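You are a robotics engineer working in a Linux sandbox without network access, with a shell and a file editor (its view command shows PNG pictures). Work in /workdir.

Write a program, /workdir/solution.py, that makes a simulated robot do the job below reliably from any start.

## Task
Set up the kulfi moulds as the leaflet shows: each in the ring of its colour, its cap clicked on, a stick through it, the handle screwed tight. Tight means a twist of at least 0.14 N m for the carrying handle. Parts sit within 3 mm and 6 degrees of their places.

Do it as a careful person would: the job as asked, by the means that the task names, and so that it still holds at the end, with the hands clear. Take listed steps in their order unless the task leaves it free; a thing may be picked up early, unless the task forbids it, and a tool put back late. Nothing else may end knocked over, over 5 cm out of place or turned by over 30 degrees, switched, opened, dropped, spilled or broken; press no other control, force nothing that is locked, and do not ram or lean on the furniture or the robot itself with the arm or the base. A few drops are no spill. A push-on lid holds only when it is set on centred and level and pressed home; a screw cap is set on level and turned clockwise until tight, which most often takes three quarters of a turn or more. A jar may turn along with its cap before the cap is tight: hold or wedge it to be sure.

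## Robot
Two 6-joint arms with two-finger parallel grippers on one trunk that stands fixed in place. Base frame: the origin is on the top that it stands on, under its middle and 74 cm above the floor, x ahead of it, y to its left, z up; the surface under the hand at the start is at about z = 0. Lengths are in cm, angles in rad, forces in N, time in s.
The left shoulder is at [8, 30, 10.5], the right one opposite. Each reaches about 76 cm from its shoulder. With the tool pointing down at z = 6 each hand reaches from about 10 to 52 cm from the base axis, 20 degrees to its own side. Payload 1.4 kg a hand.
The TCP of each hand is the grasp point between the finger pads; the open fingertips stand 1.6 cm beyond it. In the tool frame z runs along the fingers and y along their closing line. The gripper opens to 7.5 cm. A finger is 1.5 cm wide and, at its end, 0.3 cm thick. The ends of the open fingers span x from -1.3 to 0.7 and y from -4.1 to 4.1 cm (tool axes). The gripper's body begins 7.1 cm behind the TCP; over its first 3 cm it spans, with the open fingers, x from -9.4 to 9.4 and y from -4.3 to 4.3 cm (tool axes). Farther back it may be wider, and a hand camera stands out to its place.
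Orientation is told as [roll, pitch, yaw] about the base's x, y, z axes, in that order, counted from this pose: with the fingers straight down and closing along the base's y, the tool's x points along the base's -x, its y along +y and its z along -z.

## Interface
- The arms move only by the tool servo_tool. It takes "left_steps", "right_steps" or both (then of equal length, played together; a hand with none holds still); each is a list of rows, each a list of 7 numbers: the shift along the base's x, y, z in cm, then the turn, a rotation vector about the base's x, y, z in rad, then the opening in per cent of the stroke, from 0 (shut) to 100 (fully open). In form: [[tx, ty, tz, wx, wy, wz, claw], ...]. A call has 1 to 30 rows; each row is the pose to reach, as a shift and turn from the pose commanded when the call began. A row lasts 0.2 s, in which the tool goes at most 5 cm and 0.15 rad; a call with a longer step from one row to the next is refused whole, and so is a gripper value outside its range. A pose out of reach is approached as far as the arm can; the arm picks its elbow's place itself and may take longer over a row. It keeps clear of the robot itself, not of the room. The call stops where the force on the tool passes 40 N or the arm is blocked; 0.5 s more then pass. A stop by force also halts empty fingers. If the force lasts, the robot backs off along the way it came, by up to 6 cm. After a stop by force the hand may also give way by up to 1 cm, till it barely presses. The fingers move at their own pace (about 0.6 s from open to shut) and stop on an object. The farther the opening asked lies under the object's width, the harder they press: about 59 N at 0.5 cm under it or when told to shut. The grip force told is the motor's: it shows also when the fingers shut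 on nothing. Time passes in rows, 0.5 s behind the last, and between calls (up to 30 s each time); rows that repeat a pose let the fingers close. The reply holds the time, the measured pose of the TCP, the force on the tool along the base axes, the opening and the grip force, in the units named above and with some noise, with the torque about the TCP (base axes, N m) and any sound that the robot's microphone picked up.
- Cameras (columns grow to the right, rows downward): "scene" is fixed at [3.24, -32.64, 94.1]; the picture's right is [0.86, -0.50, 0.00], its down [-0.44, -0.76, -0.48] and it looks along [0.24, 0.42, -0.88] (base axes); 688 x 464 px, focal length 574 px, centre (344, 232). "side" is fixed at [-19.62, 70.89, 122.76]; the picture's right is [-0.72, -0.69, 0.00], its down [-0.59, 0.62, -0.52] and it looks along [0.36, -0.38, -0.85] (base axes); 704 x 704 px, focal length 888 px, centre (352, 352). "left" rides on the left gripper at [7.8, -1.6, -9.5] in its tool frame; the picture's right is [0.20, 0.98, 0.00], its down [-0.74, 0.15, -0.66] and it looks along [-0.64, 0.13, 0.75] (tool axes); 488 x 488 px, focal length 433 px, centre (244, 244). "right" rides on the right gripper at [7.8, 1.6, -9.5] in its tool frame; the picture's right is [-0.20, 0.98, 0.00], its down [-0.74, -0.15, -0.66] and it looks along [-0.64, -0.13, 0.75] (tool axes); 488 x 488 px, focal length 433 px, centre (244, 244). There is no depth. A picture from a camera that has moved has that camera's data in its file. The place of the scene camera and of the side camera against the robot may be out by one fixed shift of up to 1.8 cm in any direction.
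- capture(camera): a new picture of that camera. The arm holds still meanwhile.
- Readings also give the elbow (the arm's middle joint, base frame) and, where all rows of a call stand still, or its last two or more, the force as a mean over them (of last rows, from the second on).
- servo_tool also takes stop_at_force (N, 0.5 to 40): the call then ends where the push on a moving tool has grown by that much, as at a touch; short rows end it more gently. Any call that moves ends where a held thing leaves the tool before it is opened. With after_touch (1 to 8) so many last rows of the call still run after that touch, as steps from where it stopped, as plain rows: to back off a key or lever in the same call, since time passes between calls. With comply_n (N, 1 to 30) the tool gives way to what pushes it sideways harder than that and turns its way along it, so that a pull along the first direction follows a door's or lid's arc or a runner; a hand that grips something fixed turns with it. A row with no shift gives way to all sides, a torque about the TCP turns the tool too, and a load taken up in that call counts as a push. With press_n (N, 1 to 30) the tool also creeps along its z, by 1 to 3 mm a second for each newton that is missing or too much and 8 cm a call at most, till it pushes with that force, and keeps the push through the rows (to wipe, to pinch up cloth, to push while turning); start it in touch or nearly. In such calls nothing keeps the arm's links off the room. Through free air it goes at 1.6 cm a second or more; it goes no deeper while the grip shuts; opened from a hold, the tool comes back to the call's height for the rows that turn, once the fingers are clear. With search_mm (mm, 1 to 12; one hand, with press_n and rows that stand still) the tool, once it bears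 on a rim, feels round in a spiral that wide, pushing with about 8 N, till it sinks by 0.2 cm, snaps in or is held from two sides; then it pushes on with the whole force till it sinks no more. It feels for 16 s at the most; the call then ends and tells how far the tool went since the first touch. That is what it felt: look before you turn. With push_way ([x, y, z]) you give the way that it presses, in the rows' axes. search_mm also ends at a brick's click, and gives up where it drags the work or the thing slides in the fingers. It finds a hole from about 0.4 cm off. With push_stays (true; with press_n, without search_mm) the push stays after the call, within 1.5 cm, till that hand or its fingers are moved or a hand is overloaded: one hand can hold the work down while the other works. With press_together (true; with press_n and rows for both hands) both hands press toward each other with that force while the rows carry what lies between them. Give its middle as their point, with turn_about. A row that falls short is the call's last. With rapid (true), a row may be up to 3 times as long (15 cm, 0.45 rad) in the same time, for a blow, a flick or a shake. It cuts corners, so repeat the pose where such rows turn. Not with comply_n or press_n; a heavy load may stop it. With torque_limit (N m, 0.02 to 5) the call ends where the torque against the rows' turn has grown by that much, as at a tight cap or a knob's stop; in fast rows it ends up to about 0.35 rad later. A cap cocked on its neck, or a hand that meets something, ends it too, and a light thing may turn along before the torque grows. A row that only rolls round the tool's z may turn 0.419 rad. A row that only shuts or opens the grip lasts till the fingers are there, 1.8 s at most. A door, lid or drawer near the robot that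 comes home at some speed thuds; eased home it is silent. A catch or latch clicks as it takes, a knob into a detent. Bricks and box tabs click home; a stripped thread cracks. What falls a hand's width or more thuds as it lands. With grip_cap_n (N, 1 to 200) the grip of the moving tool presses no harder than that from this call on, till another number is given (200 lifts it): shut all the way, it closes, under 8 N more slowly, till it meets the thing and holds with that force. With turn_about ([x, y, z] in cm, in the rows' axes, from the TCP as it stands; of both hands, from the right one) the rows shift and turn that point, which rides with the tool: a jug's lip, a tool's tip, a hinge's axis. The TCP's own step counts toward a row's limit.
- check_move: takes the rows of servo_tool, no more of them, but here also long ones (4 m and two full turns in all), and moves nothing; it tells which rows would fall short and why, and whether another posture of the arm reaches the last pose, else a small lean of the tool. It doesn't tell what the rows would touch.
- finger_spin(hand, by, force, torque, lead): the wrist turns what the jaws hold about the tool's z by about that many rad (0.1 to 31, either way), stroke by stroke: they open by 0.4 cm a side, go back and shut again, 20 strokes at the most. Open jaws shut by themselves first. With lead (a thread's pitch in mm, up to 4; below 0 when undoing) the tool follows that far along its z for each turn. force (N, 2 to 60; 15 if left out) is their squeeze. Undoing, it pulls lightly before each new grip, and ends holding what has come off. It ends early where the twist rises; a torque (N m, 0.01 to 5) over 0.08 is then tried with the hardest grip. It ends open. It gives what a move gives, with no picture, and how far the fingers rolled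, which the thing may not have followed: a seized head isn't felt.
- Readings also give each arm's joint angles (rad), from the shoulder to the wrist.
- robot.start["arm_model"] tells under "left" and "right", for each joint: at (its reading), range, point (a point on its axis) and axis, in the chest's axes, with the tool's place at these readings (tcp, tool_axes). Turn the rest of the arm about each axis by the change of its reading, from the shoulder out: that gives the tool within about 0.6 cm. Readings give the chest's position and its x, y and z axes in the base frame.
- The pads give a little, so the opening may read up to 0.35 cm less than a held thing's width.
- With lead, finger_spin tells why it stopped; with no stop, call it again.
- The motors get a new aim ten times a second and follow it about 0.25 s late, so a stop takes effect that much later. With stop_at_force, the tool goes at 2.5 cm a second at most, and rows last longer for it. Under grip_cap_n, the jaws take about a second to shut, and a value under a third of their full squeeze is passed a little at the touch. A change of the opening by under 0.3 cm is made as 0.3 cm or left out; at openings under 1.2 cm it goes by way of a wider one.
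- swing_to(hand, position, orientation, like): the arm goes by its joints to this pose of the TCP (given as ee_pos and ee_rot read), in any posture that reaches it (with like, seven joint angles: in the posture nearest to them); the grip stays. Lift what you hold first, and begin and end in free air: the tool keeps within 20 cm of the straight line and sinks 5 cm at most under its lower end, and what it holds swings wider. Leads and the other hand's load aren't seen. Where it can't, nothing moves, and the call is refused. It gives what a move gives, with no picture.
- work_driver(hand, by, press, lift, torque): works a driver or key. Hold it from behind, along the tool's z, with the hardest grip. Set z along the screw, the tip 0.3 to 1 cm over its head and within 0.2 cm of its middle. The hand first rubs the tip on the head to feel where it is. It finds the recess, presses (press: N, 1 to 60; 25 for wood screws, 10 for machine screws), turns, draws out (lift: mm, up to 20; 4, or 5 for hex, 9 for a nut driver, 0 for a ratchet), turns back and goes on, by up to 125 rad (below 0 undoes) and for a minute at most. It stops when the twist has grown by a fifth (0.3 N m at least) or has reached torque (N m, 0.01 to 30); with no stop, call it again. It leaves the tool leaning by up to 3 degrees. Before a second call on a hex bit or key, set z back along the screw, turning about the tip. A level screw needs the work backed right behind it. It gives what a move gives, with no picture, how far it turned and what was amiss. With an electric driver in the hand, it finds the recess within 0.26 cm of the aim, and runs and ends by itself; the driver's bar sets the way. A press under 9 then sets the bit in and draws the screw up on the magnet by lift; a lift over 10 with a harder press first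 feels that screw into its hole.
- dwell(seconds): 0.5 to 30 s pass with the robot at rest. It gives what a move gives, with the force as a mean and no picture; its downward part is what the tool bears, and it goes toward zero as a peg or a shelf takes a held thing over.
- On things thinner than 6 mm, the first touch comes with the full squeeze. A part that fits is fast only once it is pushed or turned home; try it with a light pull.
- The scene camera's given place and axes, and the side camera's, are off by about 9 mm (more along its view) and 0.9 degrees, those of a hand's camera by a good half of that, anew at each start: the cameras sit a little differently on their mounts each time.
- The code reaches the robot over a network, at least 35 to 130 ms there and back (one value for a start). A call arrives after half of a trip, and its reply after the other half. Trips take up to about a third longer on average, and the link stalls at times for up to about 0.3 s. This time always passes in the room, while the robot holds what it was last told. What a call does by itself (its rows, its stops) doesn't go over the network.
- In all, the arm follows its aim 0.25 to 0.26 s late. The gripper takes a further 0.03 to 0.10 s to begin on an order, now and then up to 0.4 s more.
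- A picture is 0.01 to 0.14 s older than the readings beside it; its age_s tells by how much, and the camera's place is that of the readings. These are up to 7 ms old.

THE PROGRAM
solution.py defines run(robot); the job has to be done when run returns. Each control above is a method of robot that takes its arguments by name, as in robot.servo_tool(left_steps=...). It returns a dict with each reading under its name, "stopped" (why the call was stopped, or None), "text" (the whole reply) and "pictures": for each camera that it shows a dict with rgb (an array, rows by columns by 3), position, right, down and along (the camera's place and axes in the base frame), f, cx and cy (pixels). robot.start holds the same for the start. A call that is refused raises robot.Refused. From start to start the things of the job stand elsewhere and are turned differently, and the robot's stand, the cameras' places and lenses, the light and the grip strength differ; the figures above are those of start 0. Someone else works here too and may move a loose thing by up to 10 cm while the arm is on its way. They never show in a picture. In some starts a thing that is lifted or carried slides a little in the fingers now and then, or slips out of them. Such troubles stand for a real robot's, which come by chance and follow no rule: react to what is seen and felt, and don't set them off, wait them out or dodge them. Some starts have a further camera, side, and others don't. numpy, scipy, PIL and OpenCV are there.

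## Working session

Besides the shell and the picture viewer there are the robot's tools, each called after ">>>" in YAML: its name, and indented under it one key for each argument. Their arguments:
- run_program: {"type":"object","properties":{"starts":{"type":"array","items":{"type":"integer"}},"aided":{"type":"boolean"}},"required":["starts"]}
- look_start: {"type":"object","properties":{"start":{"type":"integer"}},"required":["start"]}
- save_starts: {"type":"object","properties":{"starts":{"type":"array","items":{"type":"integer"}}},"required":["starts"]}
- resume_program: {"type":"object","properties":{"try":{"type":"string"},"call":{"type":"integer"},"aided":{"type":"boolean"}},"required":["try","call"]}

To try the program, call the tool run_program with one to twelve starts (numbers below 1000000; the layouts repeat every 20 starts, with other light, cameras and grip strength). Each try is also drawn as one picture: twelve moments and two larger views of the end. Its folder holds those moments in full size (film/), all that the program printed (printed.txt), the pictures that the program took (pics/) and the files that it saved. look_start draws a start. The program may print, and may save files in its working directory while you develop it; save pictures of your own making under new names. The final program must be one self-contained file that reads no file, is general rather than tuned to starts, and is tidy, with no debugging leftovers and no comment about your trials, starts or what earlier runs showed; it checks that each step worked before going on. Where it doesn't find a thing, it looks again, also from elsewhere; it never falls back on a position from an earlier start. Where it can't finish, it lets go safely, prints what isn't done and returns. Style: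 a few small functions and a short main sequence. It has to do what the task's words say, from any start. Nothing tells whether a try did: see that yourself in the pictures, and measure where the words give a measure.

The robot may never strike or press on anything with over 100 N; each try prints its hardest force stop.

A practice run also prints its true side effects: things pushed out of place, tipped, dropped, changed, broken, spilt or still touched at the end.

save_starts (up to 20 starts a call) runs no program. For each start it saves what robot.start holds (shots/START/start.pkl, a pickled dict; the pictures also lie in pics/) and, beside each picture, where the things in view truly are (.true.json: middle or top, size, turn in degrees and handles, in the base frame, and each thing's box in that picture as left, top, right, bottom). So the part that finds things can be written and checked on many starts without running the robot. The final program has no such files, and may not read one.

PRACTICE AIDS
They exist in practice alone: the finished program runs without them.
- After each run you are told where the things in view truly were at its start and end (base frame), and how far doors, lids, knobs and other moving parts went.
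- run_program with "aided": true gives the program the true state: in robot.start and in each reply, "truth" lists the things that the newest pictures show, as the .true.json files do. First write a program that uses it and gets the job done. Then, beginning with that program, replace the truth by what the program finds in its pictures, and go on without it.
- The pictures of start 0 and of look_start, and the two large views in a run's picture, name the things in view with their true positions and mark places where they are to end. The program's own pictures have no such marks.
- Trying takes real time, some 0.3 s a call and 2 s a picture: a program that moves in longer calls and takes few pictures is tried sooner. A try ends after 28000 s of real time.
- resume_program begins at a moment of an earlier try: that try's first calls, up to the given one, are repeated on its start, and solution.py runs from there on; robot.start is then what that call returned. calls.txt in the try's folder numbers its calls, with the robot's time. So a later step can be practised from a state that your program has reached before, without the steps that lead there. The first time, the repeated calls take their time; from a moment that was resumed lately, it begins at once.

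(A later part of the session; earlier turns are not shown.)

```bash
cd /workdir; mkdir -p v; cat > /tmp/a.py <<'E'
import pickle,glob,json,os
import numpy as np
from PIL import Image
def L(s): return pickle.load(open(f'shots/{s}/start.pkl','rb'))
st=L(0)
Image.fromarray(st['pictures']['side']['rgb']).resize((1408,1408),Image.LANCZOS).save('v/s0_side.png')
Image.fromarray(st['pictures']['scene']['rgb']).resize((1376,928),Image.LANCZOS).save('v/s0_scene.png')
S=[s for s in range(20) if s!=10]
for k in range(0,19,6):
    im=Image.new('RGB',(688*2,464*3))
    for i,s in enumerate(S[k:k+6]):
        im.paste(Image.fromarray(L(s)['pictures']['scene']['rgb']),((i%2)*688,(i//2)*464))
    im.save(f'v/scenes{k//6}.png')
for s in S:
    print(s,{c:p['rgb'].shape for c,p in L(s)['pictures'].items()}, L(s)['pictures']['side']['position'])
E
python3 /tmp/a.py
```

```text
0 {'scene': (464, 688, 3), 'right': (488, 488, 3), 'left': (488, 488, 3), 'side': (704, 704, 3)} [-19.62  70.89 122.76]
1 {'scene': (464, 688, 3), 'right': (488, 488, 3), 'left': (488, 488, 3), 'side': (704, 704, 3)} [-16.11 -89.06 114.46]
2 {'scene': (464, 688, 3), 'right': (488, 488, 3), 'left': (488, 488, 3), 'side': (704, 704, 3)} [45.36 62.71 90.04]
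3 {'scene': (464, 688, 3), 'right': (488, 488, 3), 'left': (488, 488, 3), 'side': (704, 704, 3)} [-42.01 -69.98 144.66]
4 {'scene': (464, 688, 3), 'right': (488, 488, 3), 'left': (488, 488, 3), 'side': (704, 704, 3)} [ 30.52 -35.47  94.25]
5 {'scene': (464, 688, 3), 'right': (488, 488, 3), 'left': (488, 488, 3), 'side': (704, 704, 3)} [ -92.48 -151.39   68.4 ]
6 {'scene': (464, 688, 3), 'right': (488, 488, 3), 'left': (488, 488, 3), 'side': (704, 704, 3)} [ -30.36 -147.36  149.84]
7 {'scene': (464, 688, 3), 'right': (488, 488, 3), 'left': (488, 488, 3), 'side': (704, 704, 3)} [-11.83   7.74 140.35]
8 {'scene': (464, 688, 3), 'right': (488, 488, 3), 'left': (488, 488, 3), 'side': (704, 704, 3)} [ -6.62  36.51 136.8 ]
9 {'scene': (464, 688, 3), 'right': (488, 488, 3), 'left': (488, 488, 3), 'side': (704, 704, 3)} [-49.24 -83.11 130.89]
11 {'scene': (464, 688, 3), 'right': (488, 488, 3), 'left': (488, 488, 3), 'side': (704, 704, 3)} [-76.3 -84.7 106.5]
12 {'scene': (464, 688, 3), 'right': (488, 488, 3), 'left': (488, 488, 3), 'side': (704, 704, 3)} [ 1.000e-02 -2.968e+01  8.886e+01]
13 {'scene': (464, 688, 3), 'right': (488, 488, 3), 'left': (488, 488, 3), 'side': (704, 704, 3)} [-17.87  64.59  82.11]
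14 {'scene': (464, 688, 3), 'right': (488, 488, 3), 'left': (488, 488, 3), 'side': (704, 704, 3)} [ -61.08 -112.94   52.81]
15 {'scene': (464, 688, 3), 'right': (488, 488, 3), 'left': (488, 488, 3), 'side': (704, 704, 3)} [ 49.19 -31.4   91.18]
16 {'scene': (464, 688, 3), 'right': (488, 488, 3), 'left': (488, 488, 3), 'side': (704, 704, 3)} [-25.73  76.37 111.75]
17 {'scene': (464, 688, 3), 'right': (488, 488, 3), 'left': (488, 488, 3), 'side': (704, 704, 3)} [ 57.64 -41.9   78.76]
18 {'scene': (464, 688, 3), 'right': (488, 488, 3), 'left': (488, 488, 3), 'side': (704, 704, 3)} [ -88.58 -122.93  140.85]
19 {'scene': (464, 688, 3), 'right': (488, 488, 3), 'left': (488, 488, 3), 'side': (704, 704, 3)} [-51.55  79.04  88.54]
```

View /workdir/v/s0_side.png

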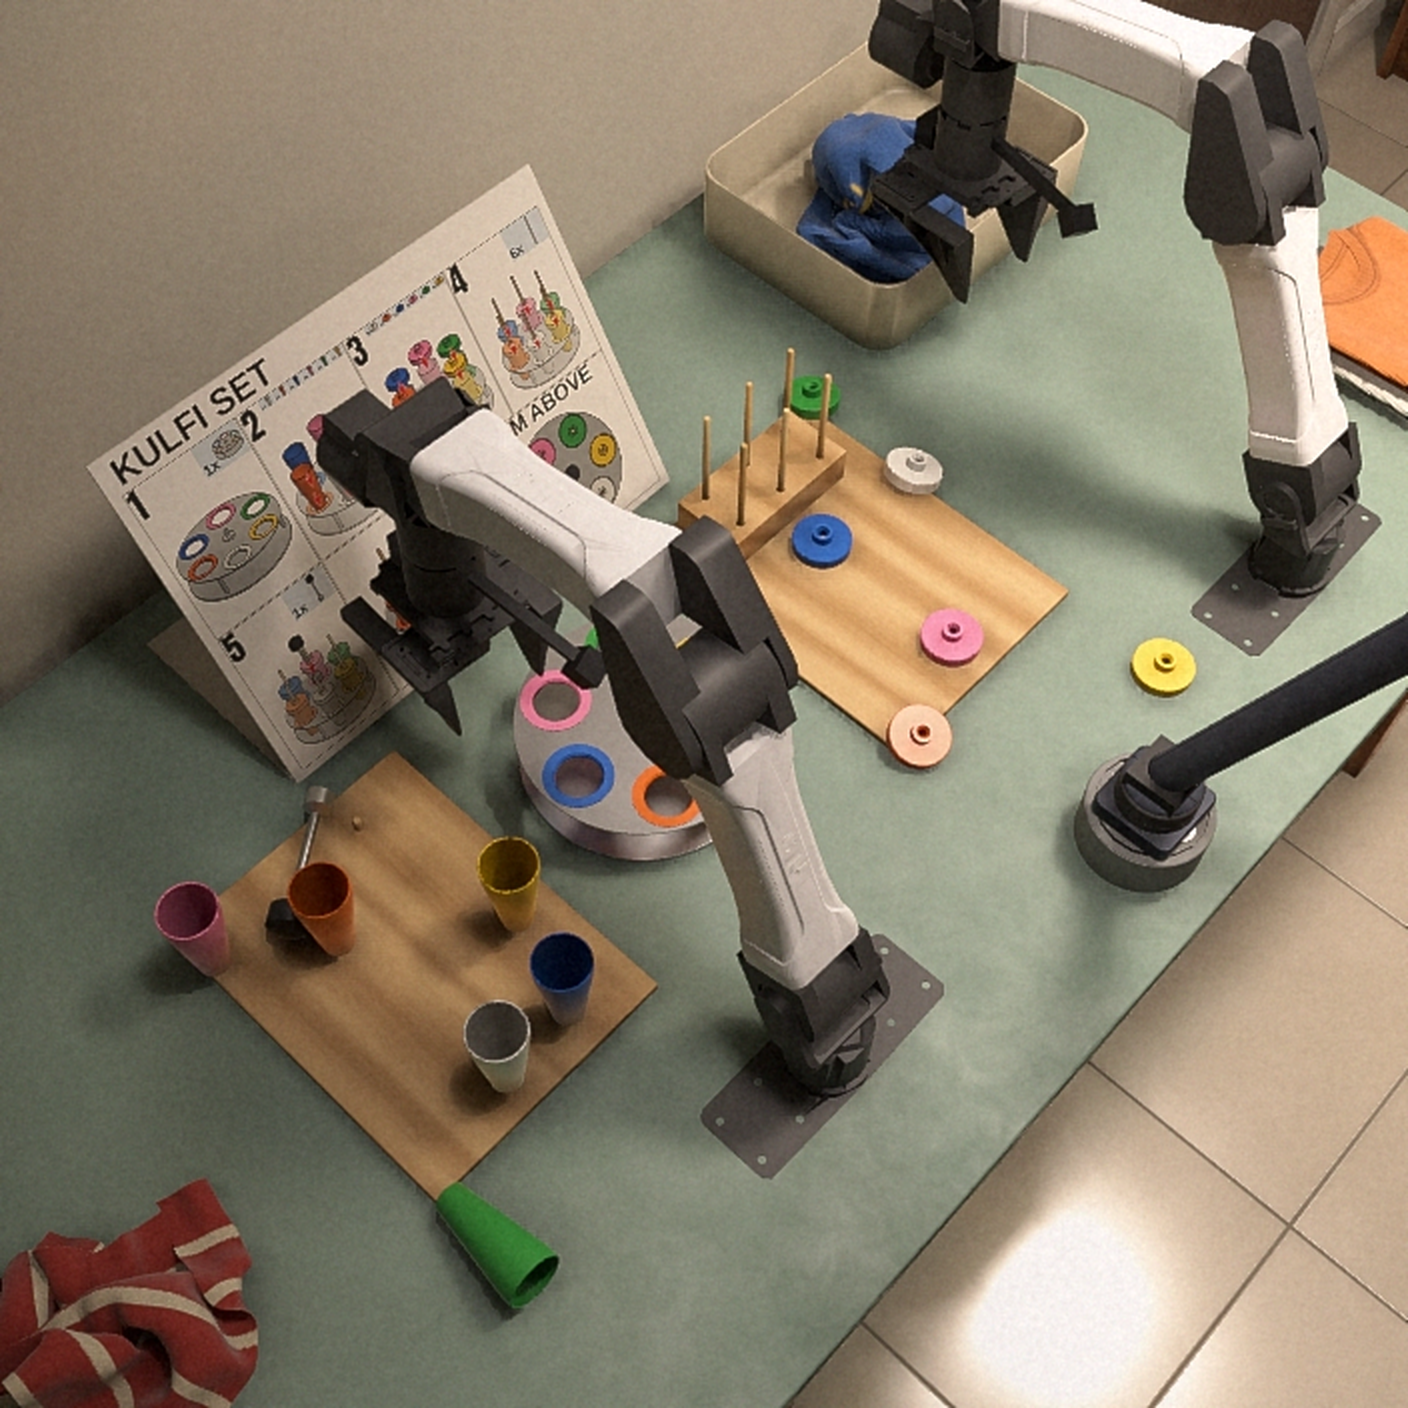

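View /workdir/v/scenes0.png

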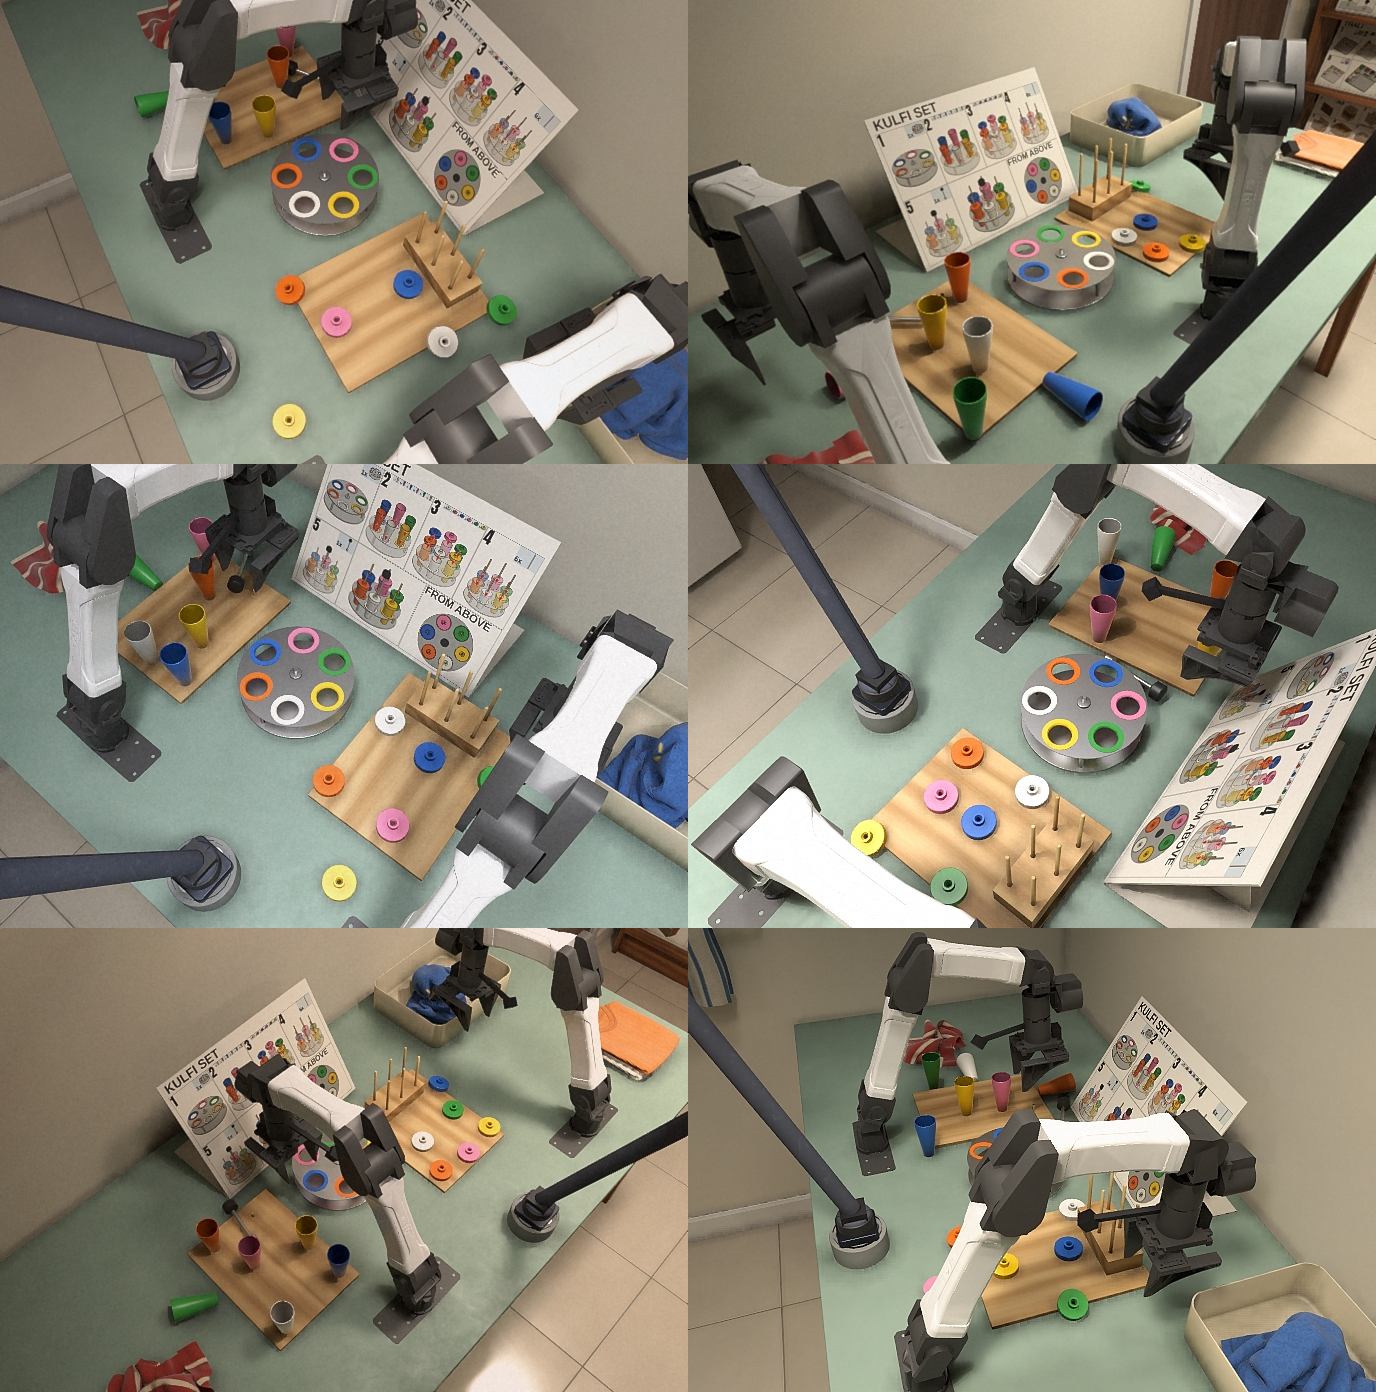

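View /workdir/v/scenes1.png

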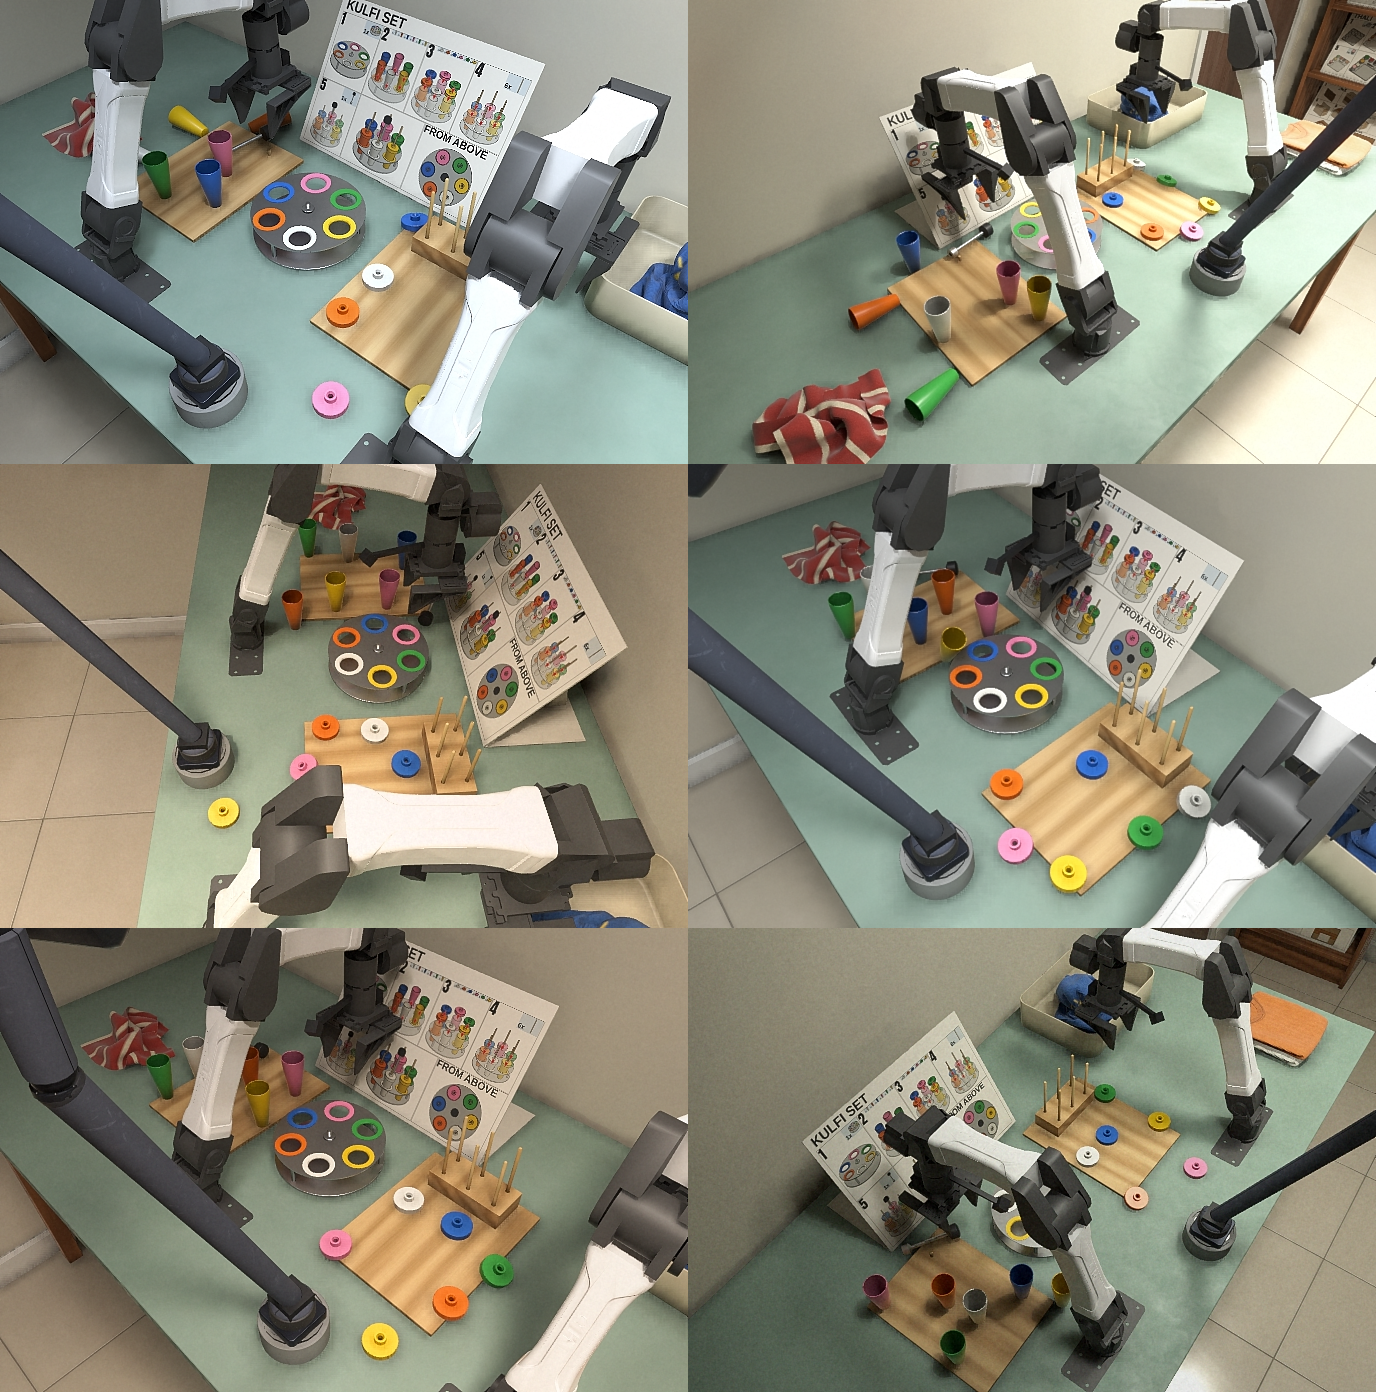

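View /workdir/v/scenes2.png

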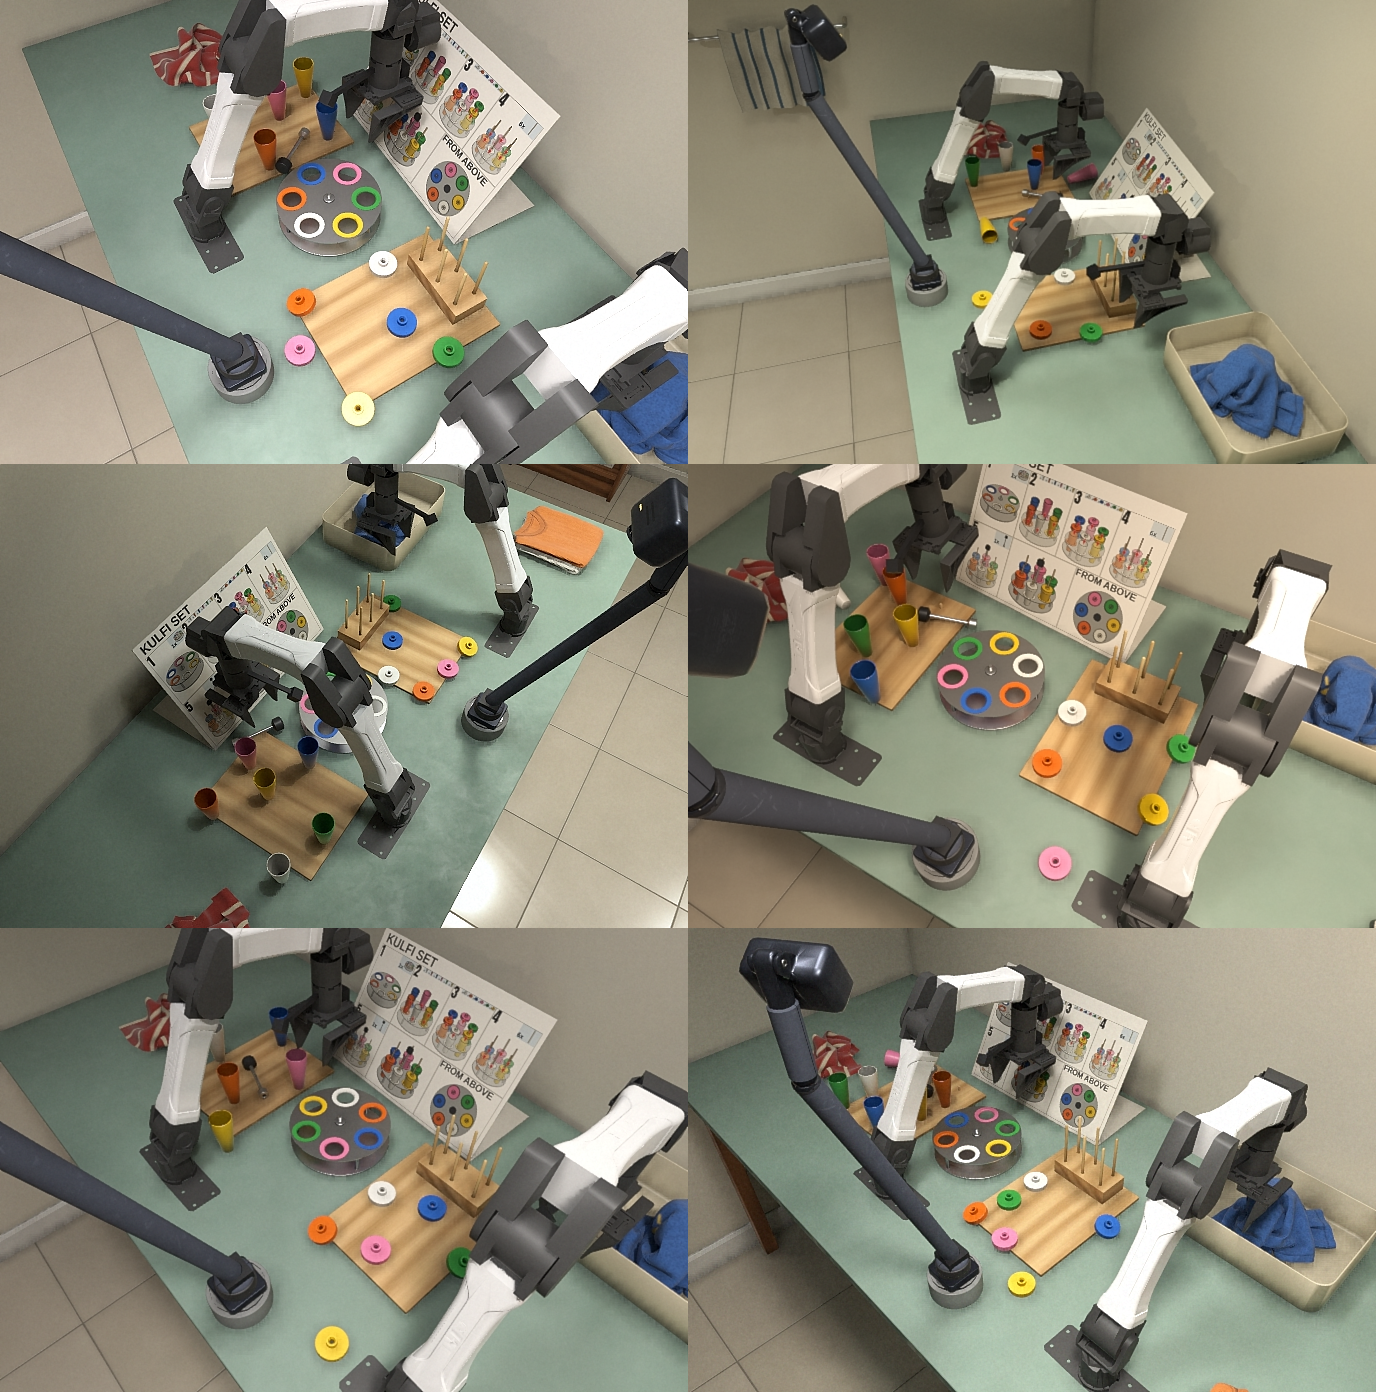

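```bash
cd /workdir; cat > solution.py <<'E'
import numpy as np, pickle, time
from scipy.spatial.transform import Rotation as Rot
R0=np.diag([-1.,1,-1])
def RR(rpy): return Rot.from_euler('xyz',rpy).as_matrix()@R0
class Arm:
    def __init__(s,robot,side):
        s.r=robot;s.side=side;s.last=robot.start
        s.p=np.array(robot.start[side+'_ee_pos']);s.R=RR(robot.start[side+'_ee_rot']);s.g=100
    def go(s,p,R=None,g=None,**k):
        p=np.array(p,float);R=s.R if R is None else R;g=s.g if g is None else g
        d=p-s.p;w=Rot.from_matrix(R@s.R.T).as_rotvec()
        n=int(max(1,np.ceil(np.linalg.norm(d)/3),np.ceil(np.linalg.norm(w)/.14)))
        rows=[[*(d*(i+1)/n),*(w*(i+1)/n),g] for i in range(n)]
        rows+= [rows[-1]]*2
        o=s.r.servo_tool(**{s.side+'_steps':rows},**k)
        s.p,s.R,s.g=p,R,g;s.last=o
        print(s.side,'cmd',p.round(2),'got',o[s.side+'_ee_pos'],o[s.side+'_ee_rot'],o[s.side+'_force'],o[s.side+'_joint angles'],o['stopped'],list(o['pictures']),o['time_s'])
        return o
def run(robot):
    print(robot.start.get('truth'))
    print([m for m in dir(robot) if not m.startswith('_')])
    L=Arm(robot,'left');Rr=Arm(robot,'right')
    o=L.go([36,29,24],RR([0,0,0]))
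    print(o['text']); print(o.keys())
    Rr.go([36,-29,24],RR([0,0,0]))
    L.go([32,21,24],RR([0,-.35,0]))
    o=robot.capture(camera='left'); print(o['text']); print(o.keys()); print(o.get('truth'))
    L.go([34,21,20],RR([0,0,0]))
    robot.capture(camera='left')
    L.go([30,21,18],RR([0,0,0]))
    robot.capture(camera='left')
    L.go([30,21,22],RR([0,.4,0]))
    robot.capture(camera='left')
    L.go([38,43,17],RR([0,0,0]))
    robot.capture(camera='left')
    L.go([22,50,17],RR([0,0,0]))
    robot.capture(camera='left')
    Rr.go([36,-5,20],RR([0,0,0]))
    robot.capture(camera='right')
    Rr.go([24,-5,10],RR([0,0,0]))
    robot.capture(camera='right')
    Rr.go([24,-5,24],RR([0,0,0]))
    Rr.go([20,-45,24],RR([0,0,-.7]))
    L.go([10,55,24],RR([0,0,1.2]))
    o=robot.capture(camera='scene');print(o.get('truth'))
    robot.capture(camera='side')
E
```

```text
(no output)
```

>>> run_program:
  starts: [0]
  aided: true

```text
start 0: the program ran to its end; ended at 26 s after 23 calls; force stops 0; side effects: none; picture: runs/002_start0/film.png
truly, at the start (base frame, cm): kulfi stand middle [33.0, 21.0, 3.3], turned -90.0 degrees; yellow kulfi mould middle [29.4, 38.2, 5.3], turned -112.0 degrees; bamboo stick middle [40.7, 1.5, 7.7], turned 90.0 degrees; green kulfi mould middle [13.4, 55.9, 1.7], turned -94.0 degrees; bamboo stick middle [40.7, -3.5, 7.7], turned 90.0 degrees; pink kulfi mould middle [42.9, 55.9, 5.3], turned -45.0 degrees; bamboo stick middle [40.7, -8.5, 7.7], turned 90.0 degrees; blue kulfi mould middle [21.4, 40.7, 5.3], turned 90.0 degrees; bamboo stick middle [44.7, 1.5, 7.7], turned 90.0 degrees; orange kulfi mould middle [37.6, 48.6, 5.3], turned 76.0 degrees; bamboo stick middle [44.7, -3.5, 7.7], turned 90.0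 degrees; white kulfi mould middle [21.0, 47.2, 5.3], turned -135.0 degrees; bamboo stick middle [44.7, -8.5, 7.7], turned 90.0 degrees; yellow mould cap middle [7.6, -13.7, 1.0], turned 6.0 degrees; green mould cap middle [47.5, -15.4, 1.4], turned -58.0 degrees; pink mould cap middle [21.7, -3.5, 1.9], turned 90.0 degrees
truly, at the end (base frame, cm): kulfi stand middle [33.0, 21.0, 3.3], turned -90.0 degrees; yellow kulfi mould middle [29.4, 38.2, 5.3], turned -112.0 degrees; bamboo stick middle [40.7, 6.2, 7.7], turned 99.0 degrees; green kulfi mould middle [13.4, 55.9, 1.7], turned -94.0 degrees; bamboo stick middle [41.4, 1.2, 7.7], turned 99.0 degrees; pink kulfi mould middle [42.9, 55.9, 5.3], turned -45.0 degrees; bamboo stick middle [42.2, -3.8, 7.7], turned 71.0 degrees; blue kulfi mould middle [21.4, 40.7, 5.3], turned 90.0 degrees; bamboo stick middle [44.6, 6.8, 7.7], turned 99.0 degrees; orange kulfi mould middle [34.7, 50.7, 2.7], turned 51.0 degrees; bamboo stick middle [45.4, 1.8, 7.7], turned 99.0 degrees; white kulfi mould middle [14.4, 46.2, 2.2], turned 82.0 degrees; bamboo stick middle [46.2, -3.1, 7.7], turned 99.0 degrees; yellow mould cap middle [7.6, -13.7, 1.0], turned 6.0 degrees; green mould cap middle [47.9, -14.7, 1.0], turned -76.0 degrees; pink mould cap middle [22.6, -1.6, 1.9], turned 99.0 degrees
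, 0.0, 1.395, 1.463, 1.571, 0.766] None [] 19.2
right cmd [ 20. -45.  24.] got [22.08, -45.9, 15.17] [0.002, 0.011, -0.703] [-1.8, 1.2, -1.5] [-0.768, 0.005, 0.0, 1.716, 1.431, 1.571, -0.065] None [] 22.9
left cmd [10. 55. 24.] got [12.51, 55.1, 13.92] [-0.017, -0.167, 1.185] [0.3, -1.2, -1.6] [-1.319, -0.033, 0.0, 1.785, 1.225, 1.531, -0.133] None [] 25.7
[{'name': 'kulfi stand', 'centre': [33.0, 21.0, 3.3], 'size': [20.0, 20.0, 6.6], 'yaw': -90.0, 'tilt': 0, 'foot_top_z': [0.0, 6.6]}, {'name': 'yellow kulfi mould', 'centre': [29.4, 38.2, 5.3], 'size': [4.4, 4.3, 8.8], 'yaw': -112.0, 'tilt': 0, 'foot_top_z': [0.9, 9.7]}, {'name': 'bamboo stick', 'centre': [40.7, 6.2, 7.7], 'size': [0.6, 0.6, 13.5], 'yaw': 99.0, 'tilt': 0, 'foot_top_z': [0.9, 14.4]}, {'name': 'green kulfi mould', 'centre': [13.4, 55.9, 1.7], 'size': [4.4, 4.3, 8.8], 'yaw': -94.0, 'tilt': 83, 'foot_top_z': [-1.7, 5.1]}, {'name': 'bamboo stick', 'centre': [41.4, 1.2, 7.7], 'size': [0.6, 0.6, 13.5], 'yaw': 99.0, 'tilt': 0, 'foot_top_z': [0.9, 14.4]}, {'name': 'pink kulfi mould', 'centre': [42.9, 55.9, 5.3], 'size': [4.4, 4.3, 8.8], 'yaw': -45.0, 'tilt': 0, 'foot_top_z': [0.9, 9.7]}, {'name': 'bamboo stick', 'centre': [42.2, -3.8, 7.7], 'size': [0.6, 0.6, 13.5], 'yaw': 71.0, 'tilt': 0, 'foot_top_z': [0.9, 14.4]}, {'name': 'blue kulfi mould', 'centre': [21.4, 40.7, 5.3], 'size': [4.4, 4.3, 8.8], 'yaw': 90.0, 'tilt': 0, 'foot_top_z': [0.9, 9.7]}, {'name': 'bamboo stick', 'centre': [44.6, 6.8, 7.7], 'size': [0.6, 0.6, 13.5], 'yaw': 99.0, 'tilt': 0, 'foot_top_z': [0.9, 14.4]}, {'name': 'orange kulfi mould', 'centre': [34.7, 50.7, 2.7], 'size': [4.4, 4.3, 8.8], 'yaw': 51.0, 'tilt': 83, 'foot_top_z': [-0.5, 5.8]}, {'name': 'bamboo stick', 'centre': [45.4, 1.8, 7.7], 'size': [0.6, 0.6, 13.5], 'yaw': 99.0, 'tilt': 0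, 'foot_top_z': [0.9, 14.4]}, {'name': 'white kulfi mould', 'centre': [14.4, 46.2, 2.2], 'size': [4.4, 4.3, 8.8], 'yaw': 82.0, 'tilt': 90, 'foot_top_z': [-0.9, 5.2]}, {'name': 'bamboo stick', 'centre': [46.2, -3.1, 7.7], 'size': [0.6, 0.6, 13.5], 'yaw': 99.0, 'tilt': 0, 'foot_top_z': [0.9, 14.4]}, {'name': 'yellow mould cap', 'centre': [7.6, -13.7, 1.0], 'size': [5.1, 5.0, 1.9], 'yaw': 6.0, 'tilt': 0, 'foot_top_z': [0.0, 1.9]}, {'name': 'green mould cap', 'centre': [47.9, -14.7, 1.0], 'size': [5.1, 5.0, 1.9], 'yaw': -76.0, 'tilt': 0, 'foot_top_z': [0.0, 1.9]}, {'name': 'pink mould cap', 'centre': [22.6, -1.6, 1.9], 'size': [5.1, 5.0, 1.9], 'yaw': 99.0, 'tilt': 0, 'foot_top_z': [0.9, 2.8]}]
```

```bash
cd /workdir; ls -R runs | head -60; cut -c1-400 runs/002_start0/printed.txt; cat runs/002_start0/calls.txt | cut -c1-200
```

```text
runs:
002_start0

runs/002_start0:
calls.txt
film
film.png
pics
printed.txt
solution.py

runs/002_start0/film:
00_0s.png
01_5s.png
02_5s.png
03_10s.png
04_10s.png
05_17s.png
06_17s.png
07_23s.png
08_23s.png
09_26s.png
10_26s.png
11_26s.png

runs/002_start0/pics:
000_left.json
000_left.png
000_right.json
000_right.png
000_scene.json
000_scene.png
000_side.json
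000_side.png
004_left.json
004_left.png
007_left.json
007_left.png
009_left.json
009_left.png
011_left.json
011_left.png
014_left.json
014_left.png
016_left.json
016_left.png
018_right.json
018_right.png
021_right.json
021_right.png
026_scene.json
026_scene.png
027_side.json
027_side.png
[{'name': 'kulfi stand', 'centre': [33.0, 21.0, 3.3], 'size': [20.0, 20.0, 6.6], 'yaw': -90.0, 'tilt': 0, 'foot_top_z': [0.0, 6.6]}, {'name': 'yellow kulfi mould', 'centre': [29.4, 38.2, 5.3], 'size': [4.4, 4.3, 8.8], 'yaw': -112.0, 'tilt': 0, 'foot_top_z': [0.9, 9.7]}, {'name': 'bamboo stick', 'centre': [40.7, 1.5, 7.7], 'size': [0.6, 0.6, 13.5], 'yaw': 90.0, 'tilt': 0, 'foot_top_z': [0.9, 14.4]}
['Refused', 'start']
left cmd [36. 29. 24.] got [38.64, 29.39, 15.03] [-0.011, 0.012, 0.0] [1.2, 0.1, 0.6] [0.012, 0.408, 0.0, 1.232, 1.515, 1.56, 0.012] None [] 1.0
time_s: 1.0
left_ee_pos: [38.64, 29.39, 15.03]
left_ee_rot: [-0.011, 0.012, 0.0]
left_force: [1.2, 0.1, 0.6]
left_wrist_torque: [0.02, -0.07, 0.0]
left_grip_width: 7.51
left_finger_force: 0.1
left_joint angles: [0.012, 0.408, 0.0, 1.232, 1.515, 1.56, 0.012]
left_elbow: [18.49, 29.89, 34.7]
left hand out of reach, approached as far as the arm can: row 2 (row 2: joint 4 at its end (1 is at the shoulder); short by 0.5 cm and 0.0 rad)
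right_ee_pos: [39.84, -29.49, 12.23]
right_ee_rot: [0.014, 0.019, 0.009]
right_force: [0.0, -0.7, 0.3]
right_wrist_torque: [0.0, -0.03, 0.0]
right_grip_width: 7.51
right_finger_force: 0.0
right_joint angles: [0.009, 0.452, 0.0, 1.283, 1.424, 1.557, 0.0]
right_elbow: [19.5, -29.89, 34.19]
left joints allow a turn about the tool's z of: [2.094, -2.094]
chest position: [-0.0, 0.0, 10.51]
chest axes: [[1.0, 0.0, 0.0], [0.0, 1.0, 0.0], [0.0, 0.0, 1.0]]
dict_keys(['stopped', 'text', 'time_s', 'left_ee_pos', 'left_ee_rot', 'left_force', 'left_wrist_torque', 'left_grip_width', 'left_finger_force', 'left_joint angles', 'left_elbow', 'left hand out of reach, approached as far as the arm can', 'right_ee_pos', 'right_ee_rot', 'right_force', 'right_wrist_torque', 'right_grip_width', 'right_finger_force', 'right_joint angles', 'right_elbow', "left joints
right cmd [ 36. -29.  24.] got [38.9, -29.4, 14.46] [0.012, 0.035, 0.01] [-0.1, -0.5, -1.5] [0.012, 0.438, 0.0, 1.218, 1.52, 1.559, 0.002] None [] 1.9
left cmd [32. 21. 24.] got [34.16, 21.21, 16.16] [-0.012, -0.332, -0.012] [2.8, 0.0, 2.2] [0.309, -0.042, 0.0, 1.716, 1.145, 1.655, 0.281] None [] 3.5
taken
dict_keys(['stopped', 'text', 'taken', 'truth', 'pictures'])
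[{'name': 'kulfi stand', 'centre': [33.0, 21.0, 3.3], 'size': [20.0, 20.0, 6.6], 'yaw': -90.0, 'tilt': 0, 'foot_top_z': [0.0, 6.6]}, {'name': 'yellow kulfi mould', 'centre': [29.4, 38.2, 5.3], 'size': [4.4, 4.3, 8.8], 'yaw': -112.0, 'tilt': 0, 'foot_top_z': [0.9, 9.7]}, {'name': 'bamboo stick', 'centre': [40.7, 1.5, 7.7], 'size': [0.6, 0.6, 13.5], 'yaw': 90.0, 'tilt': 0, 'foot_top_z': [0.9, 14.4]}
left cmd [34. 21. 20.] got [36.2, 21.38, 11.92] [0.0, -0.003, 0.006] [-2.1, 0.4, -1.6] [0.244, 0.321, 0.0, 1.473, 1.344, 1.571, 0.25] None [] 5.1
left cmd [30. 21. 18.] got [32.47, 21.86, 9.79] [0.004, 0.018, 0.0] [2.7, -0.3, 1.6] [0.257, 0.201, 0.0, 1.716, 1.244, 1.569, 0.257] None [] 6.5
left cmd [30. 21. 22.] got [32.72, 21.38, 11.87] [0.002, 0.192, 0.005] [-3.1, -0.3, -1.5] [0.246, 0.365, 0.0, 1.468, 1.496, 1.525, 0.246] None [] 7.5
left cmd [38. 43. 17.] got [39.75, 43.16, 7.4] [-0.002, -0.155, 0.011] [-2.7, -2.3, -0.4] [-0.356, 0.38, 0.0, 1.557, 1.058, 1.517, -0.342] None [] 10.1
left cmd [22. 50. 17.] got [24.5, 50.66, 7.0] [0.002, -0.166, 0.009] [2.4, 1.1, 0.6] [-0.799, 0.049, 0.0, 1.977, 0.997, 1.454, -0.784] None [] 12.3
right cmd [36. -5. 20.] got [39.38, -7.09, 12.86] [0.02, -0.043, 0.011] [-4.2, -5.9, 1.5] [0.548, 0.679, 0.0, 0.892, 1.524, 1.576, 0.538] None [] 14.8
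right cmd [24. -5. 10.] got [35.06, -5.66, 6.83] [0.164, -0.295, -0.228] [7.2, -14.8, 20.3] [0.665, 0.246, 0.0, 1.773, 0.806, 1.693, 0.85] None [] 17.0
right cmd [24. -5. 24.] got [26.53, -6.24, 15.08] [-0.001, 0.002, -0.005] [-0.9, -0.8, -1.4] [0.761, 0.286, 0.0, 1.395, 1.463, 1.571, 0.766] None [] 19.2
right cmd [ 20. -45.  24.] got [22.08, -45.9, 15.17] [0.002, 0.011, -0.703] [-1.8, 1.2, -1.5] [-0.768, 0.005, 0.0, 1.716, 1.431, 1.571, -0.065] None [] 22.9
left cmd [10. 55. 24.] got [12.51, 55.1, 13.92] [-0.017, -0.167, 1.185] [0.3, -1.2, -1.6] [-1.319, -0.033, 0.0, 1.785, 1.225, 1.531, -0.133] None [] 25.7
[{'name': 'kulfi stand', 'centre': [33.0, 21.0, 3.3], 'size': [20.0, 20.0, 6.6], 'yaw': -90.0, 'tilt': 0, 'foot_top_z': [0.0, 6.6]}, {'name': 'yellow kulfi mould', 'centre': [29.4, 38.2, 5.3], 'size': [4.4, 4.3, 8.8], 'yaw': -112.0, 'tilt': 0, 'foot_top_z': [0.9, 9.7]}, {'name': 'bamboo stick', 'centre': [40.7, 6.2, 7.7], 'size': [0.6, 0.6, 13.5], 'yaw': 99.0, 'tilt': 0, 'foot_top_z': [0.9, 14.4]}
1 1.0 s servo_tool
2 1.9 s servo_tool
3 3.5 s servo_tool
4 3.5 s capture
5 5.1 s servo_tool
6 5.1 s capture
7 6.5 s servo_tool
8 6.6 s capture
9 7.5 s servo_tool
10 7.6 s capture
11 10.1 s servo_tool
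12 10.2 s capture
13 12.3 s servo_tool
14 12.4 s capture
15 14.8 s servo_tool
16 14.8 s capture
17 17.0 s servo_tool
18 17.2 s capture
19 19.2 s servo_tool
20 22.9 s servo_tool
21 25.7 s servo_tool
22 25.7 s capture
23 25.8 s capture
```

View /workdir/runs/002_start0/film.png

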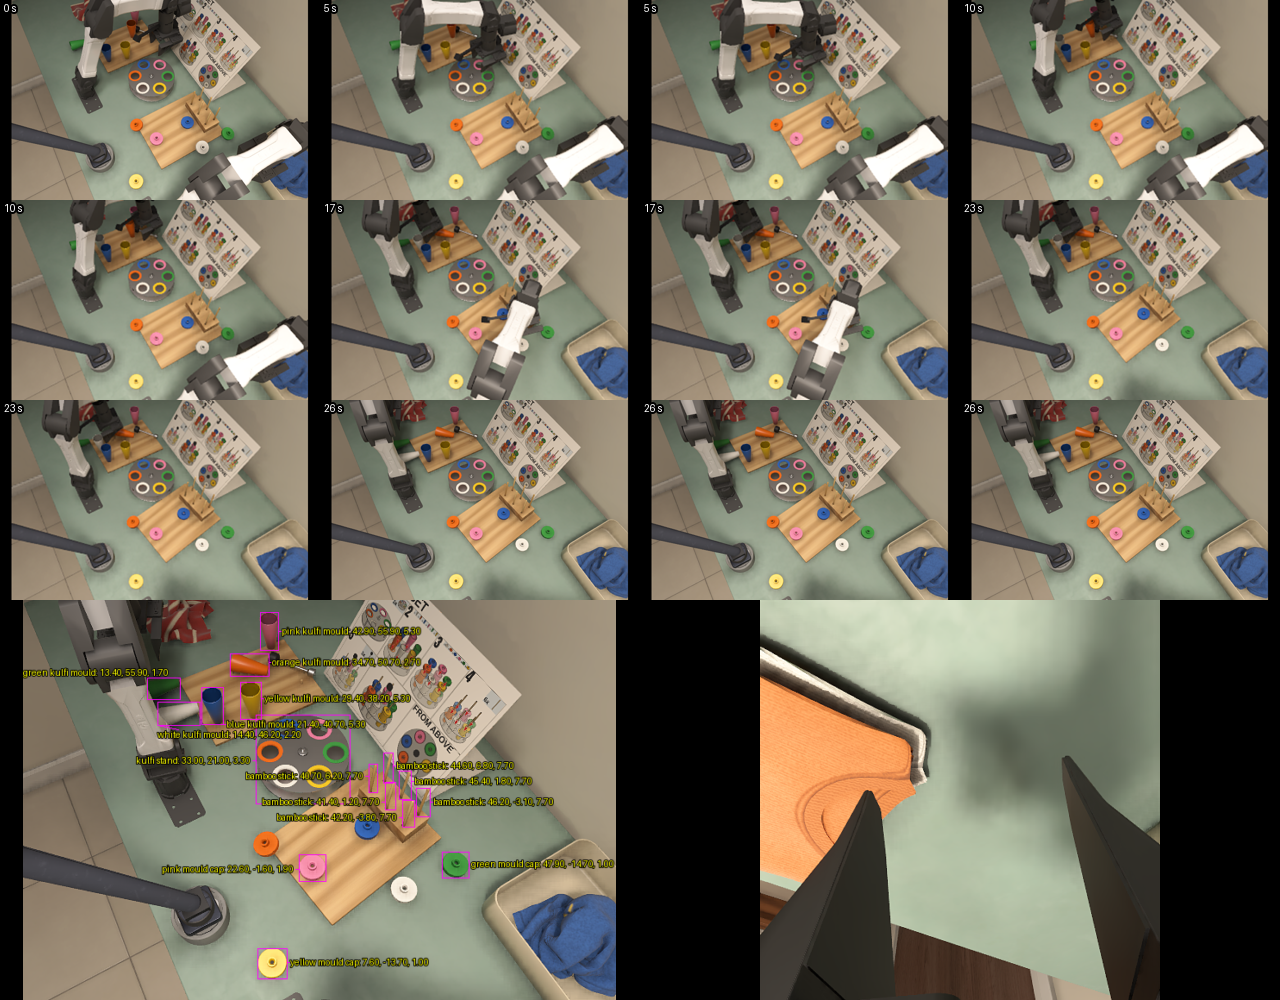

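```bash
cd /workdir; cat > mont.py <<'E'
import sys
from PIL import Image, ImageDraw
def mont(files,out,cols=3,scale=1.0):
    ims=[Image.open(f).convert('RGB') if isinstance(f,str) else f for f in files]
    ims=[i.resize((int(i.width*scale),int(i.height*scale)),Image.LANCZOS) for i in ims]
    w=max(i.width for i in ims);h=max(i.height for i in ims)
    rows=(len(ims)+cols-1)//cols
    M=Image.new('RGB',(w*cols,h*rows))
    for k,i in enumerate(ims):
        M.paste(i,((k%cols)*w,(k//cols)*h))
        if isinstance(files[k],str): ImageDraw.Draw(M).text(((k%cols)*w+3,(k//cols)*h+3),files[k].split('/')[-1],fill=(255,255,0))
    M.save(out)
if __name__=='__main__':
    mont(sys.argv[4:],sys.argv[1],int(sys.argv[2]),float(sys.argv[3]))
E
python3 mont.py v/m.png 3 1 runs/002_start0/pics/0{04,07,09,11,14}_left.png runs/002_start0/pics/018_right.png; python3 -c "
from PIL import Image
Image.open('runs/002_start0/pics/027_side.png').crop((0,60,500,560)).resize((1250,1250),Image.LANCZOS).save('v/a.png')"
```

```text
(no output)
```

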